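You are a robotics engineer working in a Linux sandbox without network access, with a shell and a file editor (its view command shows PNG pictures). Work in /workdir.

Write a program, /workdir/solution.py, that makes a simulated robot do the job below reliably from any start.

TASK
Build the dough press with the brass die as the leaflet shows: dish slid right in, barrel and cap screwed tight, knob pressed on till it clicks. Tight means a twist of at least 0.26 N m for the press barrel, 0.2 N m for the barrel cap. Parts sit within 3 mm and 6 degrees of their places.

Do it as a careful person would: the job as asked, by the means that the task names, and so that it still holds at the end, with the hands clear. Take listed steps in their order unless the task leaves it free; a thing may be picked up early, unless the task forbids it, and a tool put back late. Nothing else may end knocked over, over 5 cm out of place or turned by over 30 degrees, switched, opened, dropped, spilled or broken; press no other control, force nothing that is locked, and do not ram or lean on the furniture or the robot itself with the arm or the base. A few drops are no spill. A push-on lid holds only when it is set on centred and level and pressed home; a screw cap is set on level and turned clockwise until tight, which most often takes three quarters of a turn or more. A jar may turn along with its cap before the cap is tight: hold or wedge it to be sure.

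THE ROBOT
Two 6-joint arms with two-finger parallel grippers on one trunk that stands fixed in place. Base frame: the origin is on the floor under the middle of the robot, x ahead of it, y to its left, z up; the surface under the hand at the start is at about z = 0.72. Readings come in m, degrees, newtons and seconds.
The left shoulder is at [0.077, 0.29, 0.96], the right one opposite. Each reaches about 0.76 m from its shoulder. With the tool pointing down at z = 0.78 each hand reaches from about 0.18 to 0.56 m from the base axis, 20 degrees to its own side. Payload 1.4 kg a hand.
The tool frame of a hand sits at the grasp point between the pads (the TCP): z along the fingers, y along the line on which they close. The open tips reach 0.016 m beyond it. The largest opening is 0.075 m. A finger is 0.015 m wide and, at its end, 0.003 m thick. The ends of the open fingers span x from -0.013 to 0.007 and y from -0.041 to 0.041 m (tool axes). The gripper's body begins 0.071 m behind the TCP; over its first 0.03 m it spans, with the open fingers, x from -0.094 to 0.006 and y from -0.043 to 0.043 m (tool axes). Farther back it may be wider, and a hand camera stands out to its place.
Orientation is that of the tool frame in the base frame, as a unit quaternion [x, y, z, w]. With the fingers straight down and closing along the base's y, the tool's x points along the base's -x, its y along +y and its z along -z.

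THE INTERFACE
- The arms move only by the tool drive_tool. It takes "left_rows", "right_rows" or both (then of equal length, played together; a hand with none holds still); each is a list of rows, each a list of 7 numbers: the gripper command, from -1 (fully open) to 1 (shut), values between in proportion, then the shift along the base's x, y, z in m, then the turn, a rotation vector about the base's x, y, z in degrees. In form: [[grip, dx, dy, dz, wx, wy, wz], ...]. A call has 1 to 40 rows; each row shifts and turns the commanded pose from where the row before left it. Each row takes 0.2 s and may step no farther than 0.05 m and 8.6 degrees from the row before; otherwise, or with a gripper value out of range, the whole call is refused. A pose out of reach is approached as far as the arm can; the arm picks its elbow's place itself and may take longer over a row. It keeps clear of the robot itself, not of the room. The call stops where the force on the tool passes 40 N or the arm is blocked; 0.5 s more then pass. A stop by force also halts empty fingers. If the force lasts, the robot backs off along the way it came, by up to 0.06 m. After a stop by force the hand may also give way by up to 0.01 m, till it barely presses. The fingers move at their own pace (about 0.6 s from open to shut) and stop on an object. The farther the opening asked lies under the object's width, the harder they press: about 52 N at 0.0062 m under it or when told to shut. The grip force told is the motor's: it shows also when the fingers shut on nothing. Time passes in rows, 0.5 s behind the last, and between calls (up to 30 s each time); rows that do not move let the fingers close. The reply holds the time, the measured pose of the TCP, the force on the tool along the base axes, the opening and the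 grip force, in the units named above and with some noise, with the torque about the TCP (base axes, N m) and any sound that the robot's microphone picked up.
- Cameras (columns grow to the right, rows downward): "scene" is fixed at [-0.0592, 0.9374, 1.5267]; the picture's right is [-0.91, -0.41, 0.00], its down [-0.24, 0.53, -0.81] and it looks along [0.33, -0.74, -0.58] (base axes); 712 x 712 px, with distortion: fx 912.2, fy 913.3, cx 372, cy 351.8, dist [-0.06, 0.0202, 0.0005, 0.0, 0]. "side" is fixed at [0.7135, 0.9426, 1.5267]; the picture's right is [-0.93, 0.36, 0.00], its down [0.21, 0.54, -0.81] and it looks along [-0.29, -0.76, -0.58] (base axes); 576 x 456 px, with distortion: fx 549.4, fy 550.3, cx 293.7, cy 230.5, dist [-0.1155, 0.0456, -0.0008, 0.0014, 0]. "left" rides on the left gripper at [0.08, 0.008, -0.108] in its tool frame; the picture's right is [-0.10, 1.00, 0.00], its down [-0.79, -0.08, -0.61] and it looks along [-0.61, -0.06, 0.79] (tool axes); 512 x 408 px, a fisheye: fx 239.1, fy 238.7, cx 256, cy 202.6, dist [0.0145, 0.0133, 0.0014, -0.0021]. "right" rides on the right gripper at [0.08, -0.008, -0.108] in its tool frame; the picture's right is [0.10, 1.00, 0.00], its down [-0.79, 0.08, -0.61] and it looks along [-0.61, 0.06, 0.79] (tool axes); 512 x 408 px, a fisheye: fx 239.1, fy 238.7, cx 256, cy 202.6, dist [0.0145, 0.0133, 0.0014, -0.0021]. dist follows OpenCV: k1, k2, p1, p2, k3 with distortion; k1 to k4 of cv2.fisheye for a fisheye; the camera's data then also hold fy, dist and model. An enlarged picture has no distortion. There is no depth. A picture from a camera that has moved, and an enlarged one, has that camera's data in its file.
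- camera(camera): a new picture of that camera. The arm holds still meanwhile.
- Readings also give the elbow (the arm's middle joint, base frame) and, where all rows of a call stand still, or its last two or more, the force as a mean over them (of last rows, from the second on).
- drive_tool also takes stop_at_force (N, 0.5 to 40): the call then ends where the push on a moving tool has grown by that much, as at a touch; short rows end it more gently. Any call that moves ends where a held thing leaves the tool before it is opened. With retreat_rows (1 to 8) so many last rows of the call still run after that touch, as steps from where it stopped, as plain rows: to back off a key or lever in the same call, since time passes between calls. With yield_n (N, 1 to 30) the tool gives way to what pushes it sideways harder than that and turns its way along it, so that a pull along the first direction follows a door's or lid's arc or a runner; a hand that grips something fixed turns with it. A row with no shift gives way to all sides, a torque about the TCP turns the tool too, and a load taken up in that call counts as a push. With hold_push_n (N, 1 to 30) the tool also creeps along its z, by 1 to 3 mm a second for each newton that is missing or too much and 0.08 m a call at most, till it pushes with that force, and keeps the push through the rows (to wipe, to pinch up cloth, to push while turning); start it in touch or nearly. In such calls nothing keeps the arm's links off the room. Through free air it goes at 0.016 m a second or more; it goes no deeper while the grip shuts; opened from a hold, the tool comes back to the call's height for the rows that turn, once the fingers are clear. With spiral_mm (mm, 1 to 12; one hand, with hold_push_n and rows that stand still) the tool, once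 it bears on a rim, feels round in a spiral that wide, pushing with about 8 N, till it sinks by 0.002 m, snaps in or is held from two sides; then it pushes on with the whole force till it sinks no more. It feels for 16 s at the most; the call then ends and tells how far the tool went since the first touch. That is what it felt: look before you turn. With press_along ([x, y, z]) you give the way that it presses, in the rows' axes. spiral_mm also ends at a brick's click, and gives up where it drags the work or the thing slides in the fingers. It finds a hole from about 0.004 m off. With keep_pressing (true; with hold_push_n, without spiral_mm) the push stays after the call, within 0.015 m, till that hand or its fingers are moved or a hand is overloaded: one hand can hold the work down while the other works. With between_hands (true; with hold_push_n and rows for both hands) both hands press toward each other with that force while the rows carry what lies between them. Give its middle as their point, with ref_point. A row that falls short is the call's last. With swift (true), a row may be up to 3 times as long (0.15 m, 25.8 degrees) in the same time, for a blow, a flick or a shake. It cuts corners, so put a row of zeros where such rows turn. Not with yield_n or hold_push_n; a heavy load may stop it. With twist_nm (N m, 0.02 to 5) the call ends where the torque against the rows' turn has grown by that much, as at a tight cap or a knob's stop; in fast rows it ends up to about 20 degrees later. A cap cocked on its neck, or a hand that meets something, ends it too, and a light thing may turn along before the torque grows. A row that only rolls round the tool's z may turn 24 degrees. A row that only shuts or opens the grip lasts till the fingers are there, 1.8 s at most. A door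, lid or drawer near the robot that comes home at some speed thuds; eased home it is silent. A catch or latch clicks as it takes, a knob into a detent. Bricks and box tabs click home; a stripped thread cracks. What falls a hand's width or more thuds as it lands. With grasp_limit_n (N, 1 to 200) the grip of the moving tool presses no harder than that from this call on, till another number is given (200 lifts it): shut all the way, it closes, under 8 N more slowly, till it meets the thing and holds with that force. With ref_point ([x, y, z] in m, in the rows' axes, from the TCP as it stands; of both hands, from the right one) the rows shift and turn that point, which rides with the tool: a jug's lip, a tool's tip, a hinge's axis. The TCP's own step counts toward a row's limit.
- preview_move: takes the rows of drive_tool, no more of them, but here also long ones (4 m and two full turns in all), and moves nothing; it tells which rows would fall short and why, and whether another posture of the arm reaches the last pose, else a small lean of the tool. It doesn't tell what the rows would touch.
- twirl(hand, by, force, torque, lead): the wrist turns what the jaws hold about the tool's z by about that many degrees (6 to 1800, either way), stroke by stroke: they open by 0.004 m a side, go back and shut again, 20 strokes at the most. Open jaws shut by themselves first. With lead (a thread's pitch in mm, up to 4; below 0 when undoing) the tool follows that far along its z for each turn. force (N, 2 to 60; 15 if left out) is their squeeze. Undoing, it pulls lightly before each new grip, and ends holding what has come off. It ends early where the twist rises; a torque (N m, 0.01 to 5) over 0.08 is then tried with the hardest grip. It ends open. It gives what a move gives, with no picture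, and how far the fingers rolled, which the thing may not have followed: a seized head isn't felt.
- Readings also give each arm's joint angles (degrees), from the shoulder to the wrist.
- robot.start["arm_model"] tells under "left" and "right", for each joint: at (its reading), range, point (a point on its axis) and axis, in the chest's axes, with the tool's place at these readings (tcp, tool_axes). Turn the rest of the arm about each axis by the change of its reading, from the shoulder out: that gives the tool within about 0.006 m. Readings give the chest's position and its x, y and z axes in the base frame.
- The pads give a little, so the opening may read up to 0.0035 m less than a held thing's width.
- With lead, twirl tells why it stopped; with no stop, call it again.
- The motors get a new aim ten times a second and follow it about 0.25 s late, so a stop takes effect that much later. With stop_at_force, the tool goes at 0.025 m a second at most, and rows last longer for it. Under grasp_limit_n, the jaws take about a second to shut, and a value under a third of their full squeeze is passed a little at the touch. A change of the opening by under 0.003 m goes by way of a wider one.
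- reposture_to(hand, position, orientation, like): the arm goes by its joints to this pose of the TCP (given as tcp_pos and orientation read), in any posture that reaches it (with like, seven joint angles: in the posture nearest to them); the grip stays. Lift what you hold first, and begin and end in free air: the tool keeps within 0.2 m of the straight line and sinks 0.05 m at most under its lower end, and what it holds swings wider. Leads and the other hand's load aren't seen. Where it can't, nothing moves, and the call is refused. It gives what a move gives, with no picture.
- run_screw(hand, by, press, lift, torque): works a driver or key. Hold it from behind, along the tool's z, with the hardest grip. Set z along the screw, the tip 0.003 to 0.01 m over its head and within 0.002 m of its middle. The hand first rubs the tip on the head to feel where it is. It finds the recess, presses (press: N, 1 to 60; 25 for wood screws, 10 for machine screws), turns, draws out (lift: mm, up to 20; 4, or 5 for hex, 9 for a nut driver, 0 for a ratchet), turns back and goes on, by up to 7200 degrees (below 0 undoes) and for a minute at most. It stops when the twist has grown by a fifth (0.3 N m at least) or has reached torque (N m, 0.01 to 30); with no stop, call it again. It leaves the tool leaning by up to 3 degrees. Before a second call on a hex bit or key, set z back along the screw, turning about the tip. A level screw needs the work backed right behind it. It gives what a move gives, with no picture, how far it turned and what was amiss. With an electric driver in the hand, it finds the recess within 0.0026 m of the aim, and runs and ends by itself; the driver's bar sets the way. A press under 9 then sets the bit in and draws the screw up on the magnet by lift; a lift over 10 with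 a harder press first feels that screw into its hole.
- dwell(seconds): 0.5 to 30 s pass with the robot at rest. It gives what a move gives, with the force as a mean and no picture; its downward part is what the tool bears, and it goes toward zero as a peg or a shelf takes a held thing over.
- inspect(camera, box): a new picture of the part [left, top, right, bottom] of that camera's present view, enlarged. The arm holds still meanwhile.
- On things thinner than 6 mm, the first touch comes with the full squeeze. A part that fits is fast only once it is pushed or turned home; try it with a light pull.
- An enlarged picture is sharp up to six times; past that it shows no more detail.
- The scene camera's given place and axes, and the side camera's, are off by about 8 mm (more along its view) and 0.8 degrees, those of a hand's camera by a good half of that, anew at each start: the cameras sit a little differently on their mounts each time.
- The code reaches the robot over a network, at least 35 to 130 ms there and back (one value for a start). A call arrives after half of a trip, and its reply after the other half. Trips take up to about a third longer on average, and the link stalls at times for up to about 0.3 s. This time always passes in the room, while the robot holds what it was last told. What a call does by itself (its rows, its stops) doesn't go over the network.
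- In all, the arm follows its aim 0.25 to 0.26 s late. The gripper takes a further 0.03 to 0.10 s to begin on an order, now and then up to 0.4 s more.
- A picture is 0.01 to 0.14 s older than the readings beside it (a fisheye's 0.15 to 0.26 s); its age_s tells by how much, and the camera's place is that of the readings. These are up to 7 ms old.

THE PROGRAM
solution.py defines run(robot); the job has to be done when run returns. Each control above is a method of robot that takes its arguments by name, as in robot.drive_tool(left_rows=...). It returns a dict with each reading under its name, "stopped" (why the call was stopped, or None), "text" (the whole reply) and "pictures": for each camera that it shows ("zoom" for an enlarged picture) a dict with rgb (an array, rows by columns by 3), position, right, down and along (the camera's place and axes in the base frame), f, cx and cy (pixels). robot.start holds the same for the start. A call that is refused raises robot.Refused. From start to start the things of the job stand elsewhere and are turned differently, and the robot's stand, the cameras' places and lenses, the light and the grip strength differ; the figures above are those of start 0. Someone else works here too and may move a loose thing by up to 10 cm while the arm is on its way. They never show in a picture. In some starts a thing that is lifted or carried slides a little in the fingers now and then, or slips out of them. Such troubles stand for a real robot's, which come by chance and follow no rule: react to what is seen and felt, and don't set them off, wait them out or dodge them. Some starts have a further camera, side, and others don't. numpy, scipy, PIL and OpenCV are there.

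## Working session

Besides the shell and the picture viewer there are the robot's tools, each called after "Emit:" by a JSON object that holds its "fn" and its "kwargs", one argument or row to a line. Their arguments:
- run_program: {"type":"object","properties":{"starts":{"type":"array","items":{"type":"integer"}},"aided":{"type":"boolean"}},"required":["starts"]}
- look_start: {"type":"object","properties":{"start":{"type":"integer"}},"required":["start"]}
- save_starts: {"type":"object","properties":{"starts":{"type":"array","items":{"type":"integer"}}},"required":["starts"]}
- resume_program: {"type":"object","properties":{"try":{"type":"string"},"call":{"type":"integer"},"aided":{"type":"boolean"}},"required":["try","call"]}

Start 0 reads:
time: 0.0
left_tcp_pos: [0.3042, 0.1401, 0.9888]
left_orientation: [0.0, 1.0, 0.001, 0.002]
left_contact_force: [-0.5, 0.8, 0.7]
left_wrist_torque: [0.0, -0.01, 0.0]
left_finger_gap: 0.0749
left_grasp_force: 0.0
left_joint angles: [29.2, 12.5, 0.0, 88.7, 78.7, 90.2, 29.1]
left_elbow: [0.1286, 0.2623, 1.2171]
right_tcp_pos: [0.354, -0.1744, 0.9542]
right_orientation: [0.0, 1.0, 0.002, -0.002]
right_contact_force: [1.1, 0.0, -0.5]
right_wrist_torque: [0.05, -0.02, -0.01]
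right_finger_gap: 0.075
right_grasp_force: 0.1
right_joint angles: [20.2, 19.7, 0.0, 87.3, 73.1, 89.7, 20.3]
right_elbow: [0.1642, -0.2593, 1.2072]
chest position: [0.0001, -0.0, 0.9601]
chest axes: [[1.0, 0.0, 0.0], [0.0, 1.0, 0.0], [0.0, 0.0, 1.0]]
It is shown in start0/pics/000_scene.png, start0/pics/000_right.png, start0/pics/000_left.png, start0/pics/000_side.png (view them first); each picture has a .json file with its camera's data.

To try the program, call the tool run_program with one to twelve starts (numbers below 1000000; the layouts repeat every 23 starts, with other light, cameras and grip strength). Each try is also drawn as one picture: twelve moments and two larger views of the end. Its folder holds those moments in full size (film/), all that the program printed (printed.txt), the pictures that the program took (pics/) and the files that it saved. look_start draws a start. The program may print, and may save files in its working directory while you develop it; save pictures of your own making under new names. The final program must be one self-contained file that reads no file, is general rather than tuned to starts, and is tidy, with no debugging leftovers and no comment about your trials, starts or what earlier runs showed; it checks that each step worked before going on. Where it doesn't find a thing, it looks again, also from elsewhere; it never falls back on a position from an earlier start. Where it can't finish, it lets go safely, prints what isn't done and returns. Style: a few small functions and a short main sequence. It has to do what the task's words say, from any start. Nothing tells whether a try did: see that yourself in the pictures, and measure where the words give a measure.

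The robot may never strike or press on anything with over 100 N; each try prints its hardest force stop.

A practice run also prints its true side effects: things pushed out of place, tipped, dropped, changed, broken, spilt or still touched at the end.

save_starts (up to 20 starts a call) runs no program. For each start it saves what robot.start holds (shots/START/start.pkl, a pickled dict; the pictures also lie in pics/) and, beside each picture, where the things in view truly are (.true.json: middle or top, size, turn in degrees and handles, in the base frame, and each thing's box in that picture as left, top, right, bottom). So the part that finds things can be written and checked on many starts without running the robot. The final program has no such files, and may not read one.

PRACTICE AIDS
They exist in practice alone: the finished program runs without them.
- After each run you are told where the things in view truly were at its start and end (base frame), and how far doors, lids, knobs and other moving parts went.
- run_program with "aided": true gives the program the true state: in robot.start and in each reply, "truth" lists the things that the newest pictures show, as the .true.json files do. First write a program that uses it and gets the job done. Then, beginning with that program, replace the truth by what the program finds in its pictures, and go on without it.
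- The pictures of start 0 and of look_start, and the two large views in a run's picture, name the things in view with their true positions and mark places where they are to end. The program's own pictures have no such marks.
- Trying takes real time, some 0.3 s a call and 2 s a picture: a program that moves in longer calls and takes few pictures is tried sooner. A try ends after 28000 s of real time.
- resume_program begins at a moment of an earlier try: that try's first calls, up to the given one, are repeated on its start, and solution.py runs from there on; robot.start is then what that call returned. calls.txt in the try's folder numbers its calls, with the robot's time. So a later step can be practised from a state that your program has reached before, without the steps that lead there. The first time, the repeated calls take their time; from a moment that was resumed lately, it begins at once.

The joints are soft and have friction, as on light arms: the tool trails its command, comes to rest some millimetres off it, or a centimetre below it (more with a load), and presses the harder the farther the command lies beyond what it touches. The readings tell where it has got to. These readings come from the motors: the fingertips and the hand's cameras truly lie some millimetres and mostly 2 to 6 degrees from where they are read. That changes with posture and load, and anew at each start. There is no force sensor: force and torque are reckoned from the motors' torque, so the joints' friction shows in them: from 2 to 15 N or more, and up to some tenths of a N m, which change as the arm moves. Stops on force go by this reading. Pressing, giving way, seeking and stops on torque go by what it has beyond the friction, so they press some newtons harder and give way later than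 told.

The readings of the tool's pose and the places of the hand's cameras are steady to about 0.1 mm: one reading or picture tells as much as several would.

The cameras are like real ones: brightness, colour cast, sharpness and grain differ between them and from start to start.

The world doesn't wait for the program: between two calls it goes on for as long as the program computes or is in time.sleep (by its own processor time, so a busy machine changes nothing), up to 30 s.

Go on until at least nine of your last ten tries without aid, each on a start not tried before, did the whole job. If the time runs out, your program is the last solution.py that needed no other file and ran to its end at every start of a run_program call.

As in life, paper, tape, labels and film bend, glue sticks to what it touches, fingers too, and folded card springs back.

```bash
cd /workdir; ls -laR . | head -50; for f in start0/pics/*.json; do echo $f; cat $f; echo; done; nproc; free -g; python3 -c "import cv2, scipy, numpy; print(cv2.__version__, scipy.__version__, numpy.__version__)"; pip list 2>/dev/null
```

```text
.:
total 16
drwxr-xr-x  4 agent agent 4096 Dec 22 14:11 .
drwxr-xr-x 22 root  root  4096 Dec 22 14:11 ..
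drwxr-xr-x  2 agent agent 4096 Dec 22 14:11 pics
drwxr-xr-x  3 agent agent 4096 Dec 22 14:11 start0

./pics:
total 8
drwxr-xr-x 2 agent agent 4096 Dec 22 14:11 .
drwxr-xr-x 4 agent agent 4096 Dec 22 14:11 ..

./start0:
total 12
drwxr-xr-x 3 agent agent 4096 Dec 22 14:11 .
drwxr-xr-x 4 agent agent 4096 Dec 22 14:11 ..
drwxr-xr-x 2 agent agent 4096 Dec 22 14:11 pics

./start0/pics:
total 1632
drwxr-xr-x 2 agent agent   4096 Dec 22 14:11 .
drwxr-xr-x 3 agent agent   4096 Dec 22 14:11 ..
-rw-r--r-- 1 agent agent    269 Jan  1  1970 000_left.json
-rw-r--r-- 1 agent agent 307343 Jan  1  1970 000_left.png
-rw-r--r-- 1 agent agent    275 Jan  1  1970 000_right.json
-rw-r--r-- 1 agent agent 307176 Jan  1  1970 000_right.png
-rw-r--r-- 1 agent agent    272 Jan  1  1970 000_scene.json
-rw-r--r-- 1 agent agent 669244 Jan  1  1970 000_scene.png
-rw-r--r-- 1 agent agent    276 Jan  1  1970 000_side.json
-rw-r--r-- 1 agent agent 353421 Jan  1  1970 000_side.png
start0/pics/000_left.json
{"position": [0.2233, 0.1474, 1.0948], "right": [0.1, 0.995, 0.004], "down": [0.7838, -0.0812, 0.6157], "along": [0.6129, -0.0585, -0.788], "f": 239.1, "cx": 256.0, "cy": 202.6, "fy": 238.7, "dist": [0.0145, 0.0133, 0.0014, -0.0021], "model": "fisheye", "age_s": 0.207}
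start0/pics/000_right.json
{"position": [0.2744, -0.1818, 1.0622], "right": [-0.0949, 0.9955, 0.0058], "down": [0.7885, 0.0717, 0.6109], "along": [0.6077, 0.0626, -0.7917], "f": 239.1, "cx": 256.0, "cy": 202.6, "fy": 238.7, "dist": [0.0145, 0.0133, 0.0014, -0.0021], "model": "fisheye", "age_s": 0.174}
start0/pics/000_scene.json
{"position": [-0.0592, 0.9374, 1.5267], "right": [-0.9123, -0.4094, 0.0], "down": [-0.238, 0.5304, -0.8137], "along": [0.3331, -0.7423, -0.5813], "f": 912.2, "cx": 372.0, "cy": 351.8, "fy": 913.3, "dist": [-0.06, 0.0202, 0.0005, 0.0, 0], "model": "radial", "age_s": 0.109}
start0/pics/000_side.json
{"position": [0.7135, 0.9426, 1.5267], "right": [-0.9345, 0.3561, 0.0], "down": [0.2076, 0.5448, -0.8125], "along": [-0.2893, -0.7592, -0.583], "f": 549.4, "cx": 293.7, "cy": 230.5, "fy": 550.3, "dist": [-0.1155, 0.0456, -0.0008, 0.0014, 0], "model": "radial", "age_s": 0.084}
2
               total        used        free      shared  buff/cache   available
Mem:               3           0           3           0           0           3
Swap:              0           0           0
4.12.0 1.16.1 2.3.5
```

View /workdir/start0/pics/000_scene.png

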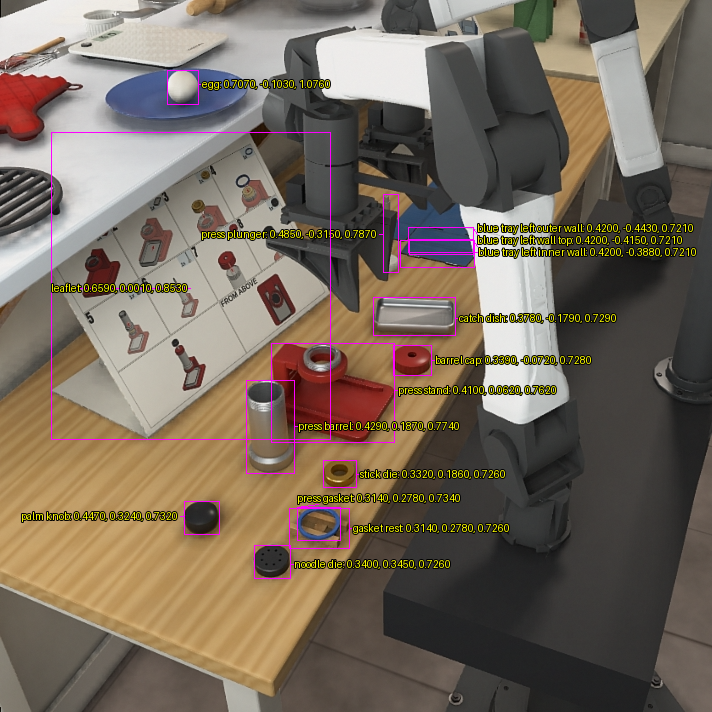

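View /workdir/start0/pics/000_right.png

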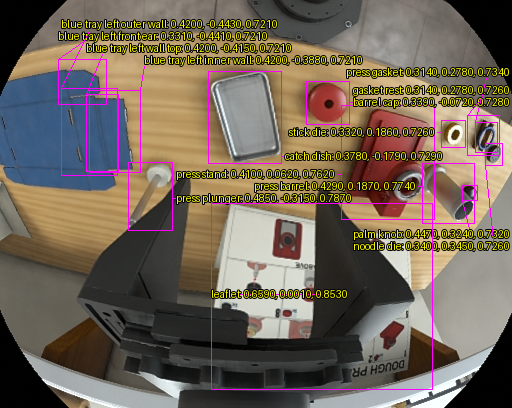

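View /workdir/start0/pics/000_left.png

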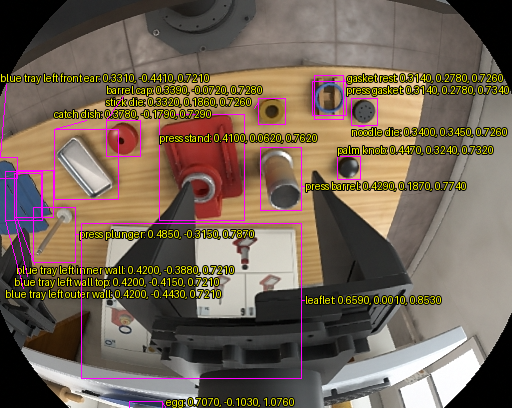

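View /workdir/start0/pics/000_side.png

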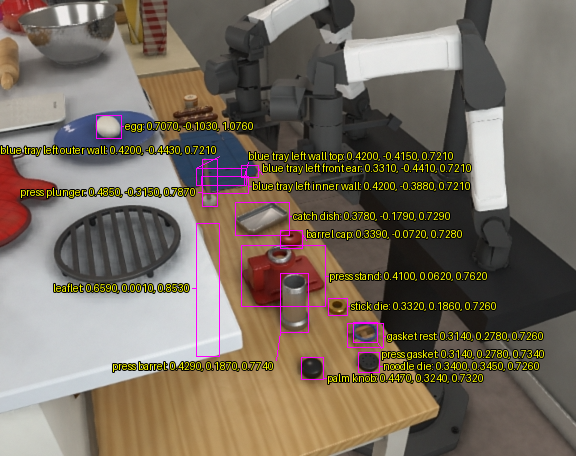

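Emit:
{"fn": "save_starts", "kwargs": {
  "starts": [0,1,2,3,4,5,6,7,8,9,10,11,12,13,14,15,16,17,18,19]
}}

```text
shots/0: start.pkl, pics/000_scene.true.json, pics/000_right.true.json, pics/000_left.true.json, pics/000_side.true.json
shots/1: start.pkl, pics/000_scene.true.json, pics/000_right.true.json, pics/000_left.true.json, pics/000_side.true.json
shots/2: start.pkl, pics/000_scene.true.json, pics/000_right.true.json, pics/000_left.true.json, pics/000_side.true.json
shots/3: start.pkl, pics/000_scene.true.json, pics/000_right.true.json, pics/000_left.true.json, pics/000_side.true.json
shots/4: start.pkl, pics/000_scene.true.json, pics/000_right.true.json, pics/000_left.true.json, pics/000_side.true.json
shots/5: start.pkl, pics/000_scene.true.json, pics/000_right.true.json, pics/000_left.true.json, pics/000_side.true.json
shots/6: start.pkl, pics/000_scene.true.json, pics/000_right.true.json, pics/000_left.true.json, pics/000_side.true.json
shots/7: start.pkl, pics/000_scene.true.json, pics/000_right.true.json, pics/000_left.true.json, pics/000_side.true.json
shots/8: start.pkl, pics/000_scene.true.json, pics/000_right.true.json, pics/000_left.true.json, pics/000_side.true.json
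shots/9: start.pkl, pics/000_scene.true.json, pics/000_right.true.json, pics/000_left.true.json, pics/000_side.true.json
shots/10: start.pkl, pics/000_scene.true.json, pics/000_right.true.json, pics/000_left.true.json, pics/000_side.true.json
shots/11: start.pkl, pics/000_scene.true.json, pics/000_right.true.json, pics/000_left.true.json, pics/000_side.true.json
shots/12: start.pkl, pics/000_scene.true.json, pics/000_right.true.json, pics/000_left.true.json, pics/000_side.true.json
shots/13: start.pkl, pics/000_scene.true.json, pics/000_right.true.json, pics/000_left.true.json, pics/000_side.true.json
shots/14: start.pkl, pics/000_scene.true.json, pics/000_right.true.json, pics/000_left.true.json, pics/000_side.true.json
shots/15: start.pkl, pics/000_scene.true.json, pics/000_right.true.json, pics/000_left.true.json, pics/000_side.true.json
shots/16: start.pkl, pics/000_scene.true.json, pics/000_right.true.json, pics/000_left.true.json, pics/000_side.true.json
shots/17: start.pkl, pics/000_scene.true.json, pics/000_right.true.json, pics/000_left.true.json, pics/000_side.true.json
shots/18: start.pkl, pics/000_scene.true.json, pics/000_right.true.json, pics/000_left.true.json, pics/000_side.true.json
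shots/19: start.pkl, pics/000_scene.true.json, pics/000_right.true.json, pics/000_left.true.json, pics/000_side.true.json
```

Emit:
{"fn": "save_starts", "kwargs": {
  "starts": [20,21,22]
}}

```text
shots/20: start.pkl, pics/000_scene.true.json, pics/000_right.true.json, pics/000_left.true.json, pics/000_side.true.json
shots/21: start.pkl, pics/000_scene.true.json, pics/000_right.true.json, pics/000_left.true.json, pics/000_side.true.json
shots/22: start.pkl, pics/000_scene.true.json, pics/000_right.true.json, pics/000_left.true.json, pics/000_side.true.json
```

```bash
cd /workdir; ls -R shots/0; cat shots/0/pics/000_scene.true.json; echo; python3 -c "
import pickle
d=pickle.load(open('shots/0/start.pkl','rb'))
for k,v in d.items():
    if k=='pictures':
        for c,p in v.items(): print(c,{kk:(vv if kk!='rgb' else vv.shape) for kk,vv in p.items()})
    else: print(k,':',v)
"
```

```text
shots/0:
pics
start.pkl

shots/0/pics:
000_left.json
000_left.png
000_left.true.json
000_right.json
000_right.png
000_right.true.json
000_scene.json
000_scene.png
000_scene.true.json
000_side.json
000_side.png
000_side.true.json
{"time_s": 0.0, "things": [{"name": "press stand", "centre": [0.41, 0.062, 0.762], "size": [0.12, 0.16, 0.085], "yaw": -89.0, "tilt": 0, "foot_top_z": [0.72, 0.805], "box": [271, 343, 394, 442]}, {"name": "catch dish", "centre": [0.378, -0.179, 0.729], "size": [0.075, 0.125, 0.018], "yaw": -71.0, "tilt": 0, "foot_top_z": [0.72, 0.738], "box": [373, 297, 455, 335]}, {"name": "stick die", "centre": [0.332, 0.186, 0.726], "size": [0.04, 0.04, 0.012], "yaw": -84.0, "tilt": 0, "foot_top_z": [0.72, 0.732], "box": [323, 460, 356, 487]}, {"name": "press gasket", "centre": [0.314, 0.278, 0.734], "size": [0.05, 0.05, 0.004], "yaw": -88.0, "tilt": 0, "foot_top_z": [0.732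, 0.736], "box": [297, 507, 340, 540]}, {"name": "press plunger", "centre": [0.485, -0.315, 0.787], "size": [0.04, 0.04, 0.135], "yaw": 14.0, "tilt": 0, "foot_top_z": [0.72, 0.855], "box": [383, 194, 398, 272]}, {"name": "press barrel", "centre": [0.429, 0.187, 0.774], "size": [0.058, 0.058, 0.108], "yaw": 23.0, "tilt": 0, "foot_top_z": [0.72, 0.828], "box": [246, 380, 294, 473]}, {"name": "barrel cap", "centre": [0.339, -0.072, 0.728], "size": [0.055, 0.055, 0.017], "yaw": 1.0, "tilt": 0, "foot_top_z": [0.72, 0.737], "box": [393, 345, 431, 375]}, {"name": "palm knob", "centre": [0.447, 0.324, 0.732], "size": [0.042, 0.042, 0.024], "yaw": 130.0, "tilt": 0, "foot_top_z": [0.72, 0.744], "box": [184, 501, 219, 534]}, {"name": "gasket rest", "centre": [0.314, 0.278, 0.726], "size": [0.034, 0.062, 0.012], "yaw": -88.0, "tilt": 0, "foot_top_z": [0.72, 0.732], "box": [289, 508, 349, 548]}, {"name": "blue tray left inner wall", "centre": [0.42, -0.388, 0.721], "handles": [[0.42, -0.373, 0.721]], "moves": "turns", "axis": [1.0, 0.0, 0.0], "pivot": [0.42, -0.412, 0.721], "now": 0.0, "shut_open": [90.0, 0.0], "box": [400, 240, 474, 267]}, {"name": "noodle die", "centre": [0.34, 0.345, 0.726], "size": [0.04, 0.04, 0.012], "yaw": -90.0, "tilt": 0, "foot_top_z": [0.72, 0.732], "box": [254, 545, 290, 578]}, {"name": "blue tray left wall top", "centre": [0.42, -0.415, 0.721], "moves": "turns", "axis": [1.0, 0.0, 0.0], "pivot": [0.42, -0.419, 0.721], "now": 0.0, "shut_open": [90.0, 0.0], "box": [409, 239, 473, 254]}, {"name": "blue tray left front ear", "centre": [0.331, -0.441, 0.721], "handles": [[0.335, -0.416, 0.721]], "moves": "turns", "axis": [1.0, 0.0, 0.0], "pivot": [0.329, -0.47, 0.721], "now": 0.0, "shut_open": [90.0, 0.0]}, {"name": "blue tray left outer wall", "centre": [0.42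, -0.443, 0.721], "moves": "turns", "axis": [1.0, 0.0, 0.0], "pivot": [0.42, -0.467, 0.721], "now": 0.0, "shut_open": [90.0, 0.0], "box": [408, 227, 473, 252]}, {"name": "leaflet", "centre": [0.659, 0.001, 0.853], "size": [0.42, 0.193, 0.265], "yaw": -99.0, "tilt": 0, "foot_top_z": [0.72, 0.985], "box": [51, 132, 330, 439]}, {"name": "egg", "centre": [0.707, -0.103, 1.076], "size": [0.043, 0.043, 0.057], "yaw": 17.0, "tilt": 94, "foot_top_z": [1.046, 1.106], "box": [167, 70, 198, 104]}]}
stopped : None
text : time: 0.0
left_tcp_pos: [0.3042, 0.1401, 0.9888]
left_orientation: [0.0, 1.0, 0.001, 0.002]
left_contact_force: [-0.5, 0.8, 0.7]
left_wrist_torque: [0.0, -0.01, 0.0]
left_finger_gap: 0.0749
left_grasp_force: 0.0
left_joint angles: [29.2, 12.5, 0.0, 88.7, 78.7, 90.2, 29.1]
left_elbow: [0.1286, 0.2623, 1.2171]
right_tcp_pos: [0.354, -0.1744, 0.9542]
right_orientation: [0.0, 1.0, 0.002, -0.002]
right_contact_force: [1.1, 0.0, -0.5]
right_wrist_torque: [0.05, -0.02, -0.01]
right_finger_gap: 0.075
right_grasp_force: 0.1
right_joint angles: [20.2, 19.7, 0.0, 87.3, 73.1, 89.7, 20.3]
right_elbow: [0.1642, -0.2593, 1.2072]
chest position: [0.0001, -0.0, 0.9601]
chest axes: [[1.0, 0.0, 0.0], [0.0, 1.0, 0.0], [0.0, 0.0, 1.0]]
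time : 0.0
left_tcp_pos : [0.3042, 0.1401, 0.9888]
left_orientation : [0.0, 1.0, 0.001, 0.002]
left_contact_force : [-0.5, 0.8, 0.7]
left_wrist_torque : [0.0, -0.01, 0.0]
left_finger_gap : 0.0749
left_grasp_force : 0.0
left_joint angles : [29.2, 12.5, 0.0, 88.7, 78.7, 90.2, 29.1]
left_elbow : [0.1286, 0.2623, 1.2171]
right_tcp_pos : [0.354, -0.1744, 0.9542]
right_orientation : [0.0, 1.0, 0.002, -0.002]
right_contact_force : [1.1, 0.0, -0.5]
right_wrist_torque : [0.05, -0.02, -0.01]
right_finger_gap : 0.075
right_grasp_force : 0.1
right_joint angles : [20.2, 19.7, 0.0, 87.3, 73.1, 89.7, 20.3]
right_elbow : [0.1642, -0.2593, 1.2072]
chest position : [0.0001, -0.0, 0.9601]
chest axes : [[1.0, 0.0, 0.0], [0.0, 1.0, 0.0], [0.0, 0.0, 1.0]]
scene {'position': array([-0.0592,  0.9374,  1.5267]), 'right': array([-0.9123, -0.4094,  0.    ]), 'down': array([-0.238 ,  0.5304, -0.8137]), 'along': array([ 0.3331, -0.7423, -0.5813]), 'f': 912.2, 'cx': 372.0, 'cy': 351.8, 'fy': 913.3, 'dist': array([-0.06  ,  0.0202,  0.0005,  0.    ,  0.    ]), 'model': 'radial', 'age_s': 0.109, 'rgb': (712, 712, 3)}
right {'position': array([ 0.2744, -0.1818,  1.0622]), 'right': array([-0.0949,  0.9955,  0.0058]), 'down': array([0.7885, 0.0717, 0.6109]), 'along': array([ 0.6077,  0.0626, -0.7917]), 'f': 239.1, 'cx': 256.0, 'cy': 202.6, 'fy': 238.7, 'dist': array([ 0.0145,  0.0133,  0.0014, -0.0021]), 'model': 'fisheye', 'age_s': 0.174, 'rgb': (408, 512, 3)}
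left {'position': array([0.2233, 0.1474, 1.0948]), 'right': array([0.1  , 0.995, 0.004]), 'down': array([ 0.7838, -0.0812,  0.6157]), 'along': array([ 0.6129, -0.0585, -0.788 ]), 'f': 239.1, 'cx': 256.0, 'cy': 202.6, 'fy': 238.7, 'dist': array([ 0.0145,  0.0133,  0.0014, -0.0021]), 'model': 'fisheye', 'age_s': 0.207, 'rgb': (408, 512, 3)}
side {'position': array([0.7135, 0.9426, 1.5267]), 'right': array([-0.9345,  0.3561,  0.    ]), 'down': array([ 0.2076,  0.5448, -0.8125]), 'along': array([-0.2893, -0.7592, -0.583 ]), 'f': 549.4, 'cx': 293.7, 'cy': 230.5, 'fy': 550.3, 'dist': array([-0.1155,  0.0456, -0.0008,  0.0014,  0.    ]), 'model': 'radial', 'age_s': 0.084, 'rgb': (456, 576, 3)}
arm_model : {'left': {'at': [29.15, 12.46, 0.0, 88.68, 78.72, 90.21, 29.12], 'range': [[-148.0, 173.0], [-88.0, 118.0], [0.0, 0.0], [2.0, 175.0], [-88.0, 88.0], [2.0, 178.0], [-118.0, 118.0]], 'point': [[0.06, 0.3, -0.0409], [0.0775, 0.2902, 0.0], [0.0775, 0.2902, 0.0], [0.1272, 0.2625, 0.2578], [0.3472, 0.1397, 0.2694], [0.3819, 0.1204, 0.1955], [0.3476, 0.1397, 0.1601]], 'axis': [[0.0, 0.0, -1.0], [0.4872, 0.8733, 0.0], [0.0, 0.0, 0.0], [0.4872, 0.8733, 0.0], [0.4872, 0.8733, 0.0], [0.8733, -0.4872, 0.0027], [-0.0041, -0.0019, 1.0]], 'slides': [False, False, False, False, False, False, False], 'tcp': [0.3041, 0.14, 0.0289], 'tool_axes': [[-1.0, 0.0007, -0.0041], [0.0006, 1.0, 0.0019], [0.0041, 0.0019, -1.0]]}, 'right': {'at': [20.23, 19.72, 0.0, 87.25, 73.09, 89.72, 20.26], 'range': [[-148.0, 173.0], [-88.0, 118.0], [0.0, 0.0], [2.0, 175.0], [-88.0, 88.0], [2.0, 178.0], [-118.0, 118.0]], 'point': [[0.06, -0.3, -0.0409], [0.0788, -0.2931, 0.0], [0.0788, -0.2931, 0.0], [0.1624, -0.2622, 0.2485], [0.3987, -0.1752, 0.2344], [0.4357, -0.1615, 0.1603], [0.3985, -0.1751, 0.1251]], 'axis': [[0.0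, 0.0, 1.0], [-0.3458, 0.9383, 0.0], [0.0, 0.0, 0.0], [-0.3458, 0.9383, 0.0], [-0.3458, 0.9383, 0.0], [-0.9383, -0.3458, 0.001], [-0.0027, 0.0042, -1.0]], 'slides': [False, False, False, False, False, False, False], 'tcp': [0.3541, -0.1745, -0.0058], 'tool_axes': [[-1.0, 0.0005, 0.0027], [0.0006, 1.0, 0.0042], [-0.0027, 0.0042, -1.0]]}}
```

```bash
cd /workdir; mkdir -p v; python3 -c "
import cv2,numpy as np
for g,rng in enumerate([range(0,6),range(6,12),range(12,18),range(18,23)]):
    ims=[cv2.imread(f'shots/{i}/pics/000_scene.png') for i in rng]
    print([im.shape for im in ims])
    ims=[cv2.resize(im,(640,640)) for im in ims]
    while len(ims)<6: ims.append(np.zeros((640,640,3),np.uint8))
    cv2.imwrite(f'v/scenes{g}.png',np.vstack([np.hstack(ims[:3]),np.hstack(ims[3:])]))
"
```

```text
[(712, 712, 3), (712, 712, 3), (712, 712, 3), (712, 712, 3), (712, 712, 3), (712, 712, 3)]
[(712, 712, 3), (712, 712, 3), (712, 712, 3), (712, 712, 3), (712, 712, 3), (712, 712, 3)]
[(712, 712, 3), (712, 712, 3), (712, 712, 3), (712, 712, 3), (712, 712, 3), (712, 712, 3)]
[(712, 712, 3), (712, 712, 3), (712, 712, 3), (712, 712, 3), (712, 712, 3)]
```

View /workdir/v/scenes0.png

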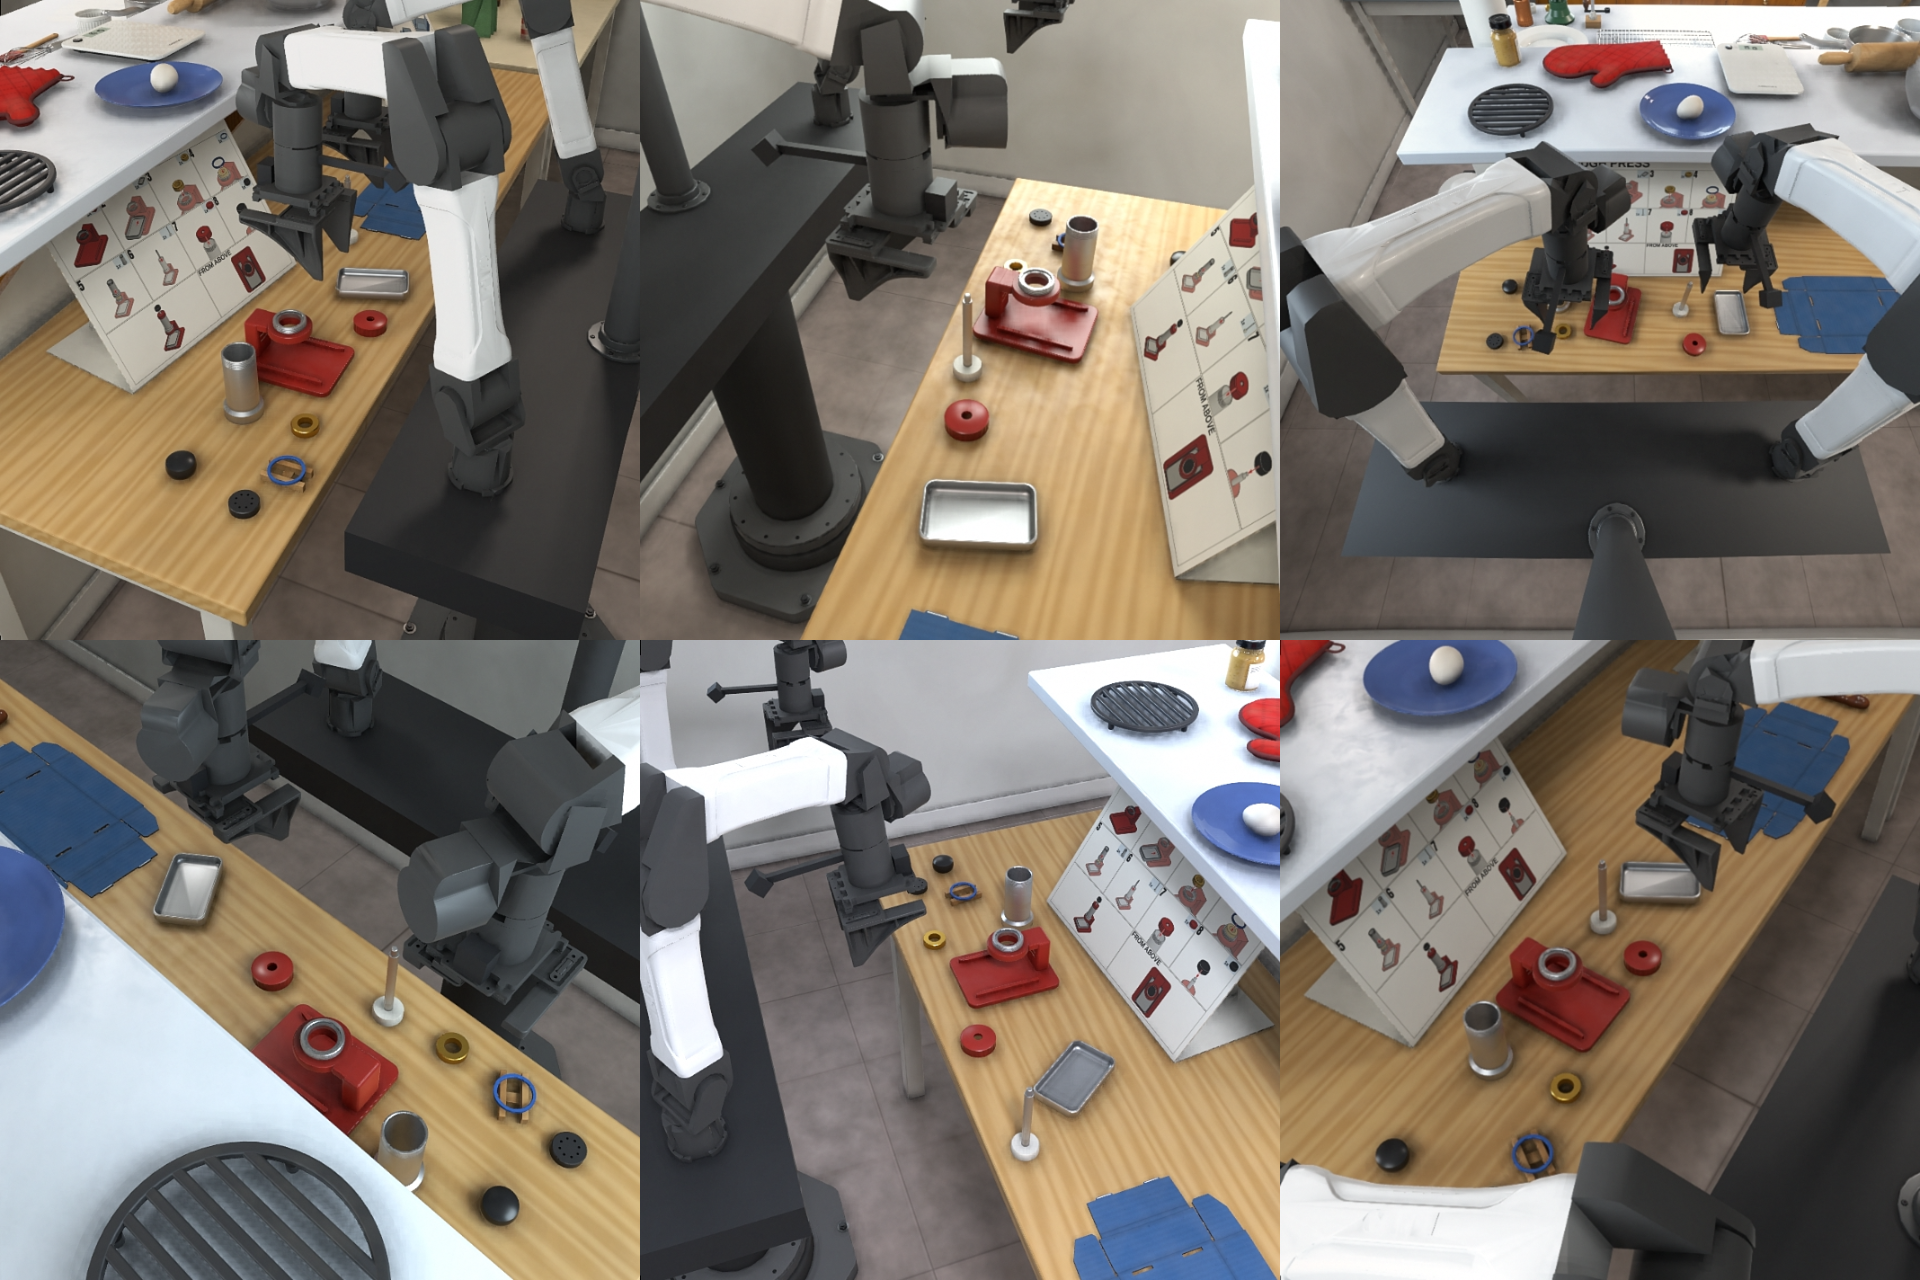

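```bash
cd /workdir; cat > lay.py <<'E'
import json,glob,pickle,numpy as np
names=['press stand','catch dish','stick die','noodle die','press gasket','gasket rest','press barrel','press plunger','barrel cap','palm knob','leaflet']
for i in range(23):
    T={}
    for f in glob.glob(f'shots/{i}/pics/*.true.json'):
        for t in json.load(open(f))['things']: T[t['name']]=t
    d=pickle.load(open(f'shots/{i}/start.pkl','rb'))
    print(i,list(d['pictures']) if 'pictures' in d else [k for k in ('scene','side','left','right') if k in d], d['left_tcp_pos'],d['right_tcp_pos'],d['chest position'])
    print('   ',' '.join(f"{n.split()[-1] if 'die' not in n else n.split()[0]}:{T[n]['centre'][0]:.3f},{T[n]['centre'][1]:.3f},{T[n]['yaw']:.0f}" if n in T else n+':--' for n in names), 'z',T['press stand']['foot_top_z'])
    print('   others:',[ (n,T[n]['centre']) for n in T if n not in names and 'tray' not in n])
E
python3 lay.py
```

```text
0 ['scene', 'right', 'left', 'side'] [0.3042, 0.1401, 0.9888] [0.354, -0.1744, 0.9542] [0.0001, -0.0, 0.9601]
    stand:0.410,0.062,-89 dish:0.378,-0.179,-71 stick:0.332,0.186,-84 noodle:0.340,0.345,-90 gasket:0.314,0.278,-88 rest:0.314,0.278,-88 barrel:0.429,0.187,23 plunger:0.485,-0.315,14 cap:0.339,-0.072,1 knob:0.447,0.324,130 leaflet:0.659,0.001,-99 z [0.72, 0.805]
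   others: [('egg', [0.707, -0.103, 1.076])]
1 ['scene', 'right', 'left', 'side'] [0.3334, 0.5157, 0.9552] [0.3466, -0.1878, 0.9552] [-0.0, -0.0002, 0.9599]
    stand:0.489,0.026,85 dish:0.495,-0.300,-77 stick:0.432,0.138,-20 noodle:0.440,0.295,-90 gasket:0.508,0.229,-96 rest:0.508,0.229,-96 barrel:0.527,0.142,-97 plunger:0.420,-0.090,-95 cap:0.445,-0.176,-77 knob:0.687,0.228,150 leaflet:0.755,-0.087,-78 z [0.72, 0.805]
   others: []
2 ['scene', 'right', 'left', 'side'] [0.2636, 0.0723, 0.9917] [0.3401, -0.1978, 0.9767] [0.0001, 0.0001, 0.9599]
    stand:0.421,0.004,-103 dish:0.415,-0.295,-90 stick:0.366,0.129,-14 noodle:0.340,0.295,-90 gasket:0.352,0.224,-79 rest:0.352,0.224,-79 barrel:0.447,0.144,-151 plunger:0.425,-0.168,-36 cap:0.330,-0.192,126 knob:0.493,0.277,-153 leaflet:0.625,-0.079,-90 z [0.72, 0.805]
   others: [('egg', [0.707, -0.153, 1.076]), ('side plate', [0.715, -0.15, 1.06])]
3 ['scene', 'right', 'left', 'side'] [0.3524, 0.172, 0.9558] [0.3565, -0.1677, 0.9553] [0.0, 0.0001, 0.96]
    stand:0.457,0.019,4 dish:0.376,-0.319,-55 stick:0.325,0.117,149 noodle:0.340,0.295,-90 gasket:0.327,0.210,-56 rest:0.327,0.210,-56 barrel:0.491,0.170,72 plunger:0.338,0.024,117 cap:0.395,-0.128,7 knob:0.448,0.277,71 leaflet:0.671,-0.061,-84 z [0.72, 0.805]
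   others: [('egg', [0.707, -0.153, 1.076]), ('side plate', [0.715, -0.15, 1.06]), ('trivet', [0.73, 0.22, 1.059])]
4 ['scene', 'right', 'left', 'side'] [0.2862, 0.4207, 0.9535] [0.2931, -0.16, 0.9904] [0.0, 0.0001, 0.96]
    stand:0.560,-0.030,-90 dish:0.578,-0.276,124 stick:0.475,0.088,-36 noodle:0.490,0.245,-90 gasket:0.564,0.192,-84 rest:0.564,0.192,-84 barrel:0.633,0.093,-59 plunger:0.465,-0.360,-109 cap:0.469,-0.158,-71 knob:0.556,0.289,-92 leaflet:-- z [0.72, 0.805]
   others: []
5 ['scene', 'right', 'left', 'side'] [0.2955, 0.4046, 0.9537] [0.3254, -0.2219, 0.9761] [-0.0, 0.0001, 0.9599]
    stand:0.489,-0.097,-91 dish:0.484,-0.360,-60 stick:0.405,0.020,-66 noodle:0.390,0.195,-90 gasket:0.385,0.120,-123 rest:0.385,0.120,-123 barrel:0.512,0.037,46 plunger:0.516,-0.246,171 cap:0.430,-0.217,-60 knob:0.529,0.213,111 leaflet:0.727,-0.125,-86 z [0.72, 0.805]
   others: [('egg', [0.757, -0.253, 1.076]), ('side plate', [0.765, -0.25, 1.06])]
6 ['scene', 'right', 'left', 'side'] [0.273, 0.4501, 0.9795] [0.3533, -0.1754, 0.9555] [0.0001, 0.0, 0.9601]
    stand:0.430,0.005,18 dish:0.504,-0.294,-6 stick:0.385,0.152,-158 noodle:0.390,0.295,-90 gasket:0.455,0.241,-90 rest:0.455,0.241,-90 barrel:0.530,0.155,38 plunger:0.522,-0.152,52 cap:0.404,-0.188,-93 knob:0.685,0.246,47 leaflet:0.708,-0.069,-93 z [0.72, 0.805]
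   others: [('egg', [0.757, -0.153, 1.076])]
7 ['scene', 'right', 'left', 'side'] [0.2831, 0.4308, 0.9555] [0.3448, -0.1911, 0.9542] [-0.0001, 0.0, 0.96]
    stand:0.460,-0.030,-90 dish:0.453,-0.332,-18 stick:0.382,0.084,-154 noodle:0.390,0.245,-90 gasket:0.417,0.167,-94 rest:0.417,0.167,-94 barrel:0.458,0.089,102 plunger:0.477,-0.175,45 cap:0.374,-0.175,31 knob:0.564,0.195,109 leaflet:0.727,-0.093,-104 z [0.72, 0.805]
   others: [('egg', [0.757, -0.203, 1.076]), ('side plate', [0.765, -0.2, 1.06])]
8 ['scene', 'right', 'left', 'side'] [0.3025, 0.142, 1.0145] [0.3107, -0.1153, 0.9578] [-0.0001, -0.0, 0.96]
    stand:0.486,0.083,-89 dish:0.479,-0.241,-127 stick:0.444,0.239,-174 noodle:0.440,0.395,-90 gasket:0.429,0.307,-100 rest:0.429,0.307,-100 barrel:0.521,0.233,54 plunger:0.515,-0.053,18 cap:0.427,-0.071,-91 knob:0.619,0.305,61 leaflet:-- z [0.72, 0.805]
   others: []
9 ['scene', 'right', 'left', 'side'] [0.2998, 0.3958, 0.9534] [0.301, -0.3082, 1.029] [0.0001, 0.0002, 0.9599]
    stand:0.434,-0.054,-89 dish:0.374,-0.307,-99 stick:0.291,-0.024,5 noodle:0.340,0.245,-90 gasket:0.321,0.168,-76 rest:0.321,0.168,-76 barrel:0.436,0.080,4 plunger:0.499,-0.332,75 cap:0.464,-0.205,-124 knob:0.436,0.224,155 leaflet:-- z [0.72, 0.805]
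   others: [('egg', [0.707, -0.203, 1.076]), ('side plate', [0.715, -0.2, 1.06])]
10 ['scene', 'right', 'left', 'side'] [0.3506, 0.181, 0.9547] [0.3142, -0.111, 0.9548] [-0.0, 0.0, 0.9599]
    stand:0.494,0.066,-85 dish:0.486,-0.209,9 stick:0.432,0.196,22 noodle:0.440,0.345,-90 gasket:0.447,0.271,-81 rest:0.447,0.271,-81 barrel:0.570,0.209,-96 plunger:0.529,-0.073,-117 cap:0.423,-0.096,-177 knob:0.546,0.330,32 leaflet:-- z [0.72, 0.805]
   others: []
11 ['scene', 'right', 'left', 'side'] [0.2688, 0.4552, 0.9541] [0.2947, -0.1561, 1.0219] [-0.0, 0.0001, 0.9599]
    stand:0.583,0.020,-94 dish:0.519,-0.274,-106 stick:0.488,0.143,-77 noodle:0.490,0.295,-90 gasket:0.477,0.214,-72 rest:0.477,0.214,-72 barrel:0.596,0.161,176 plunger:0.436,-0.129,-4 cap:0.522,-0.153,129 knob:0.654,0.265,-153 leaflet:-- z [0.72, 0.805]
   others: []
12 ['scene', 'right', 'left', 'side'] [0.309, 0.1236, 0.9549] [0.3211, -0.0887, 0.9544] [0.0001, 0.0001, 0.9599]
    stand:0.341,0.048,-83 dish:0.402,-0.254,-115 stick:0.282,0.166,161 noodle:0.290,0.345,-90 gasket:0.320,0.284,-92 rest:0.320,0.284,-92 barrel:0.434,0.229,120 plunger:0.374,-0.102,-23 cap:0.294,-0.087,-32 knob:0.525,0.360,18 leaflet:0.629,0.031,-78 z [0.72, 0.805]
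   others: [('egg', [0.657, -0.103, 1.076]), ('side plate', [0.665, -0.1, 1.06]), ('trivet', [0.68, 0.27, 1.059])]
13 ['scene', 'right', 'left', 'side'] [0.296, 0.1542, 1.0073] [0.3179, -0.1005, 0.9546] [-0.0, 0.0001, 0.9599]
    stand:0.477,0.119,-97 dish:0.515,-0.193,-60 stick:0.374,0.232,-123 noodle:0.390,0.395,-90 gasket:0.394,0.327,-95 rest:0.394,0.327,-95 barrel:0.502,0.266,126 plunger:0.550,-0.012,99 cap:0.416,-0.068,159 knob:0.557,0.398,121 leaflet:-- z [0.72, 0.805]
   others: []
14 ['scene', 'right', 'left', 'side'] [0.2712, 0.4494, 0.9847] [0.3394, -0.2018, 0.9545] [-0.0, -0.0, 0.9599]
    stand:0.522,0.000,-82 dish:0.478,-0.321,-71 stick:0.445,0.148,126 noodle:0.440,0.295,-90 gasket:0.511,0.252,-92 rest:0.511,0.252,-92 barrel:0.579,0.124,-9 plunger:0.533,-0.130,85 cap:0.410,-0.167,73 knob:0.580,0.238,-176 leaflet:-- z [0.72, 0.805]
   others: []
15 ['scene', 'right', 'left', 'side'] [0.3572, 0.1673, 0.9541] [0.3158, -0.1064, 0.9545] [-0.0001, 0.0001, 0.96]
    stand:0.519,0.038,-82 dish:0.505,-0.226,71 stick:0.446,0.150,175 noodle:0.440,0.345,-90 gasket:0.478,0.259,-104 rest:0.478,0.259,-104 barrel:0.570,0.201,164 plunger:0.507,-0.094,51 cap:0.424,-0.115,10 knob:0.545,0.328,-93 leaflet:-- z [0.72, 0.805]
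   others: []
16 ['scene', 'right', 'left', 'side'] [0.3117, 0.118, 0.9551] [0.3085, -0.1257, 0.9826] [-0.0, -0.0, 0.96]
    stand:0.495,-0.001,-94 dish:0.464,-0.284,26 stick:0.433,0.115,91 noodle:0.440,0.295,-90 gasket:0.417,0.188,-94 rest:0.417,0.188,-94 barrel:0.547,0.127,-27 plunger:0.529,-0.129,-83 cap:0.445,-0.162,-5 knob:0.531,0.254,-54 leaflet:-- z [0.72, 0.805]
   others: []
17 ['scene', 'right', 'left', 'side'] [0.2671, 0.064, 0.99] [0.324, -0.2256, 1.0003] [0.0, 0.0001, 0.96]
    stand:0.376,-0.011,103 dish:0.339,-0.331,-162 stick:0.281,0.127,-177 noodle:0.290,0.295,-90 gasket:0.323,0.219,-92 rest:0.323,0.219,-92 barrel:0.387,0.119,-84 plunger:0.380,-0.179,80 cap:0.299,-0.200,-166 knob:0.414,0.248,-9 leaflet:0.597,-0.051,-87 z [0.72, 0.805]
   others: [('egg', [0.657, -0.153, 1.076]), ('side plate', [0.665, -0.15, 1.06])]
18 ['scene', 'right', 'left', 'side'] [0.2984, 0.1493, 1.0108] [0.2604, -0.0847, 0.9987] [-0.0, -0.0, 0.96]
    stand:0.344,0.070,-83 dish:0.336,-0.256,12 stick:0.361,0.195,-5 noodle:0.290,0.345,-90 gasket:0.344,0.265,-97 rest:0.344,0.265,-97 barrel:0.450,0.216,-19 plunger:0.383,-0.046,-124 cap:0.283,-0.089,158 knob:0.494,0.320,-116 leaflet:0.620,0.001,-93 z [0.72, 0.805]
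   others: [('trivet', [0.68, 0.27, 1.059]), ('egg', [0.657, -0.103, 1.076]), ('side plate', [0.665, -0.1, 1.06])]
19 ['scene', 'right', 'left', 'side'] [0.3035, 0.1386, 0.9885] [0.3045, -0.1354, 0.983] [-0.0, 0.0001, 0.96]
    stand:0.478,-0.017,-88 dish:0.576,-0.314,-151 stick:0.520,0.205,-102 noodle:0.440,0.295,-90 gasket:0.422,0.180,-92 rest:0.422,0.180,-92 barrel:0.586,0.121,-150 plunger:0.538,-0.164,100 cap:0.452,-0.162,10 knob:0.576,0.314,15 leaflet:-- z [0.72, 0.805]
   others: []
20 ['scene', 'right', 'left', 'side'] [0.3193, 0.0994, 0.9548] [0.3695, -0.2122, 0.9537] [-0.0001, 0.0001, 0.9601]
    stand:0.416,-0.017,-72 dish:0.358,-0.335,26 stick:0.432,0.128,-108 noodle:0.340,0.245,-90 gasket:0.334,0.156,-104 rest:0.334,0.156,-104 barrel:0.515,0.125,-121 plunger:0.447,-0.210,8 cap:0.337,-0.180,69 knob:0.515,0.232,110 leaflet:0.639,-0.168,-93 z [0.72, 0.805]
   others: [('egg', [0.707, -0.203, 1.076]), ('side plate', [0.715, -0.2, 1.06])]
21 ['scene', 'right', 'left', 'side'] [0.2655, 0.4602, 1.0019] [0.3462, -0.1896, 0.954] [0.0001, -0.0002, 0.9598]
    stand:0.472,0.022,-90 dish:0.426,-0.283,-41 stick:0.423,0.139,28 noodle:0.390,0.295,-90 gasket:0.465,0.281,-64 rest:0.465,0.281,-64 barrel:0.533,0.170,170 plunger:0.515,-0.117,94 cap:0.400,-0.113,66 knob:0.607,0.245,7 leaflet:0.688,-0.020,-91 z [0.72, 0.805]
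   others: [('egg', [0.757, -0.153, 1.076])]
22 ['scene', 'right', 'left', 'side'] [0.2747, 0.4468, 0.9529] [0.2791, -0.1838, 1.0246] [-0.0001, -0.0002, 0.9601]
    stand:0.472,0.006,-78 dish:0.425,-0.340,83 stick:0.353,0.133,-128 noodle:0.390,0.295,-90 gasket:0.490,0.273,-61 rest:0.490,0.273,-61 barrel:0.552,0.167,-111 plunger:0.435,-0.153,28 cap:0.350,-0.176,116 knob:0.654,0.251,-149 leaflet:-- z [0.72, 0.805]
   others: []
```

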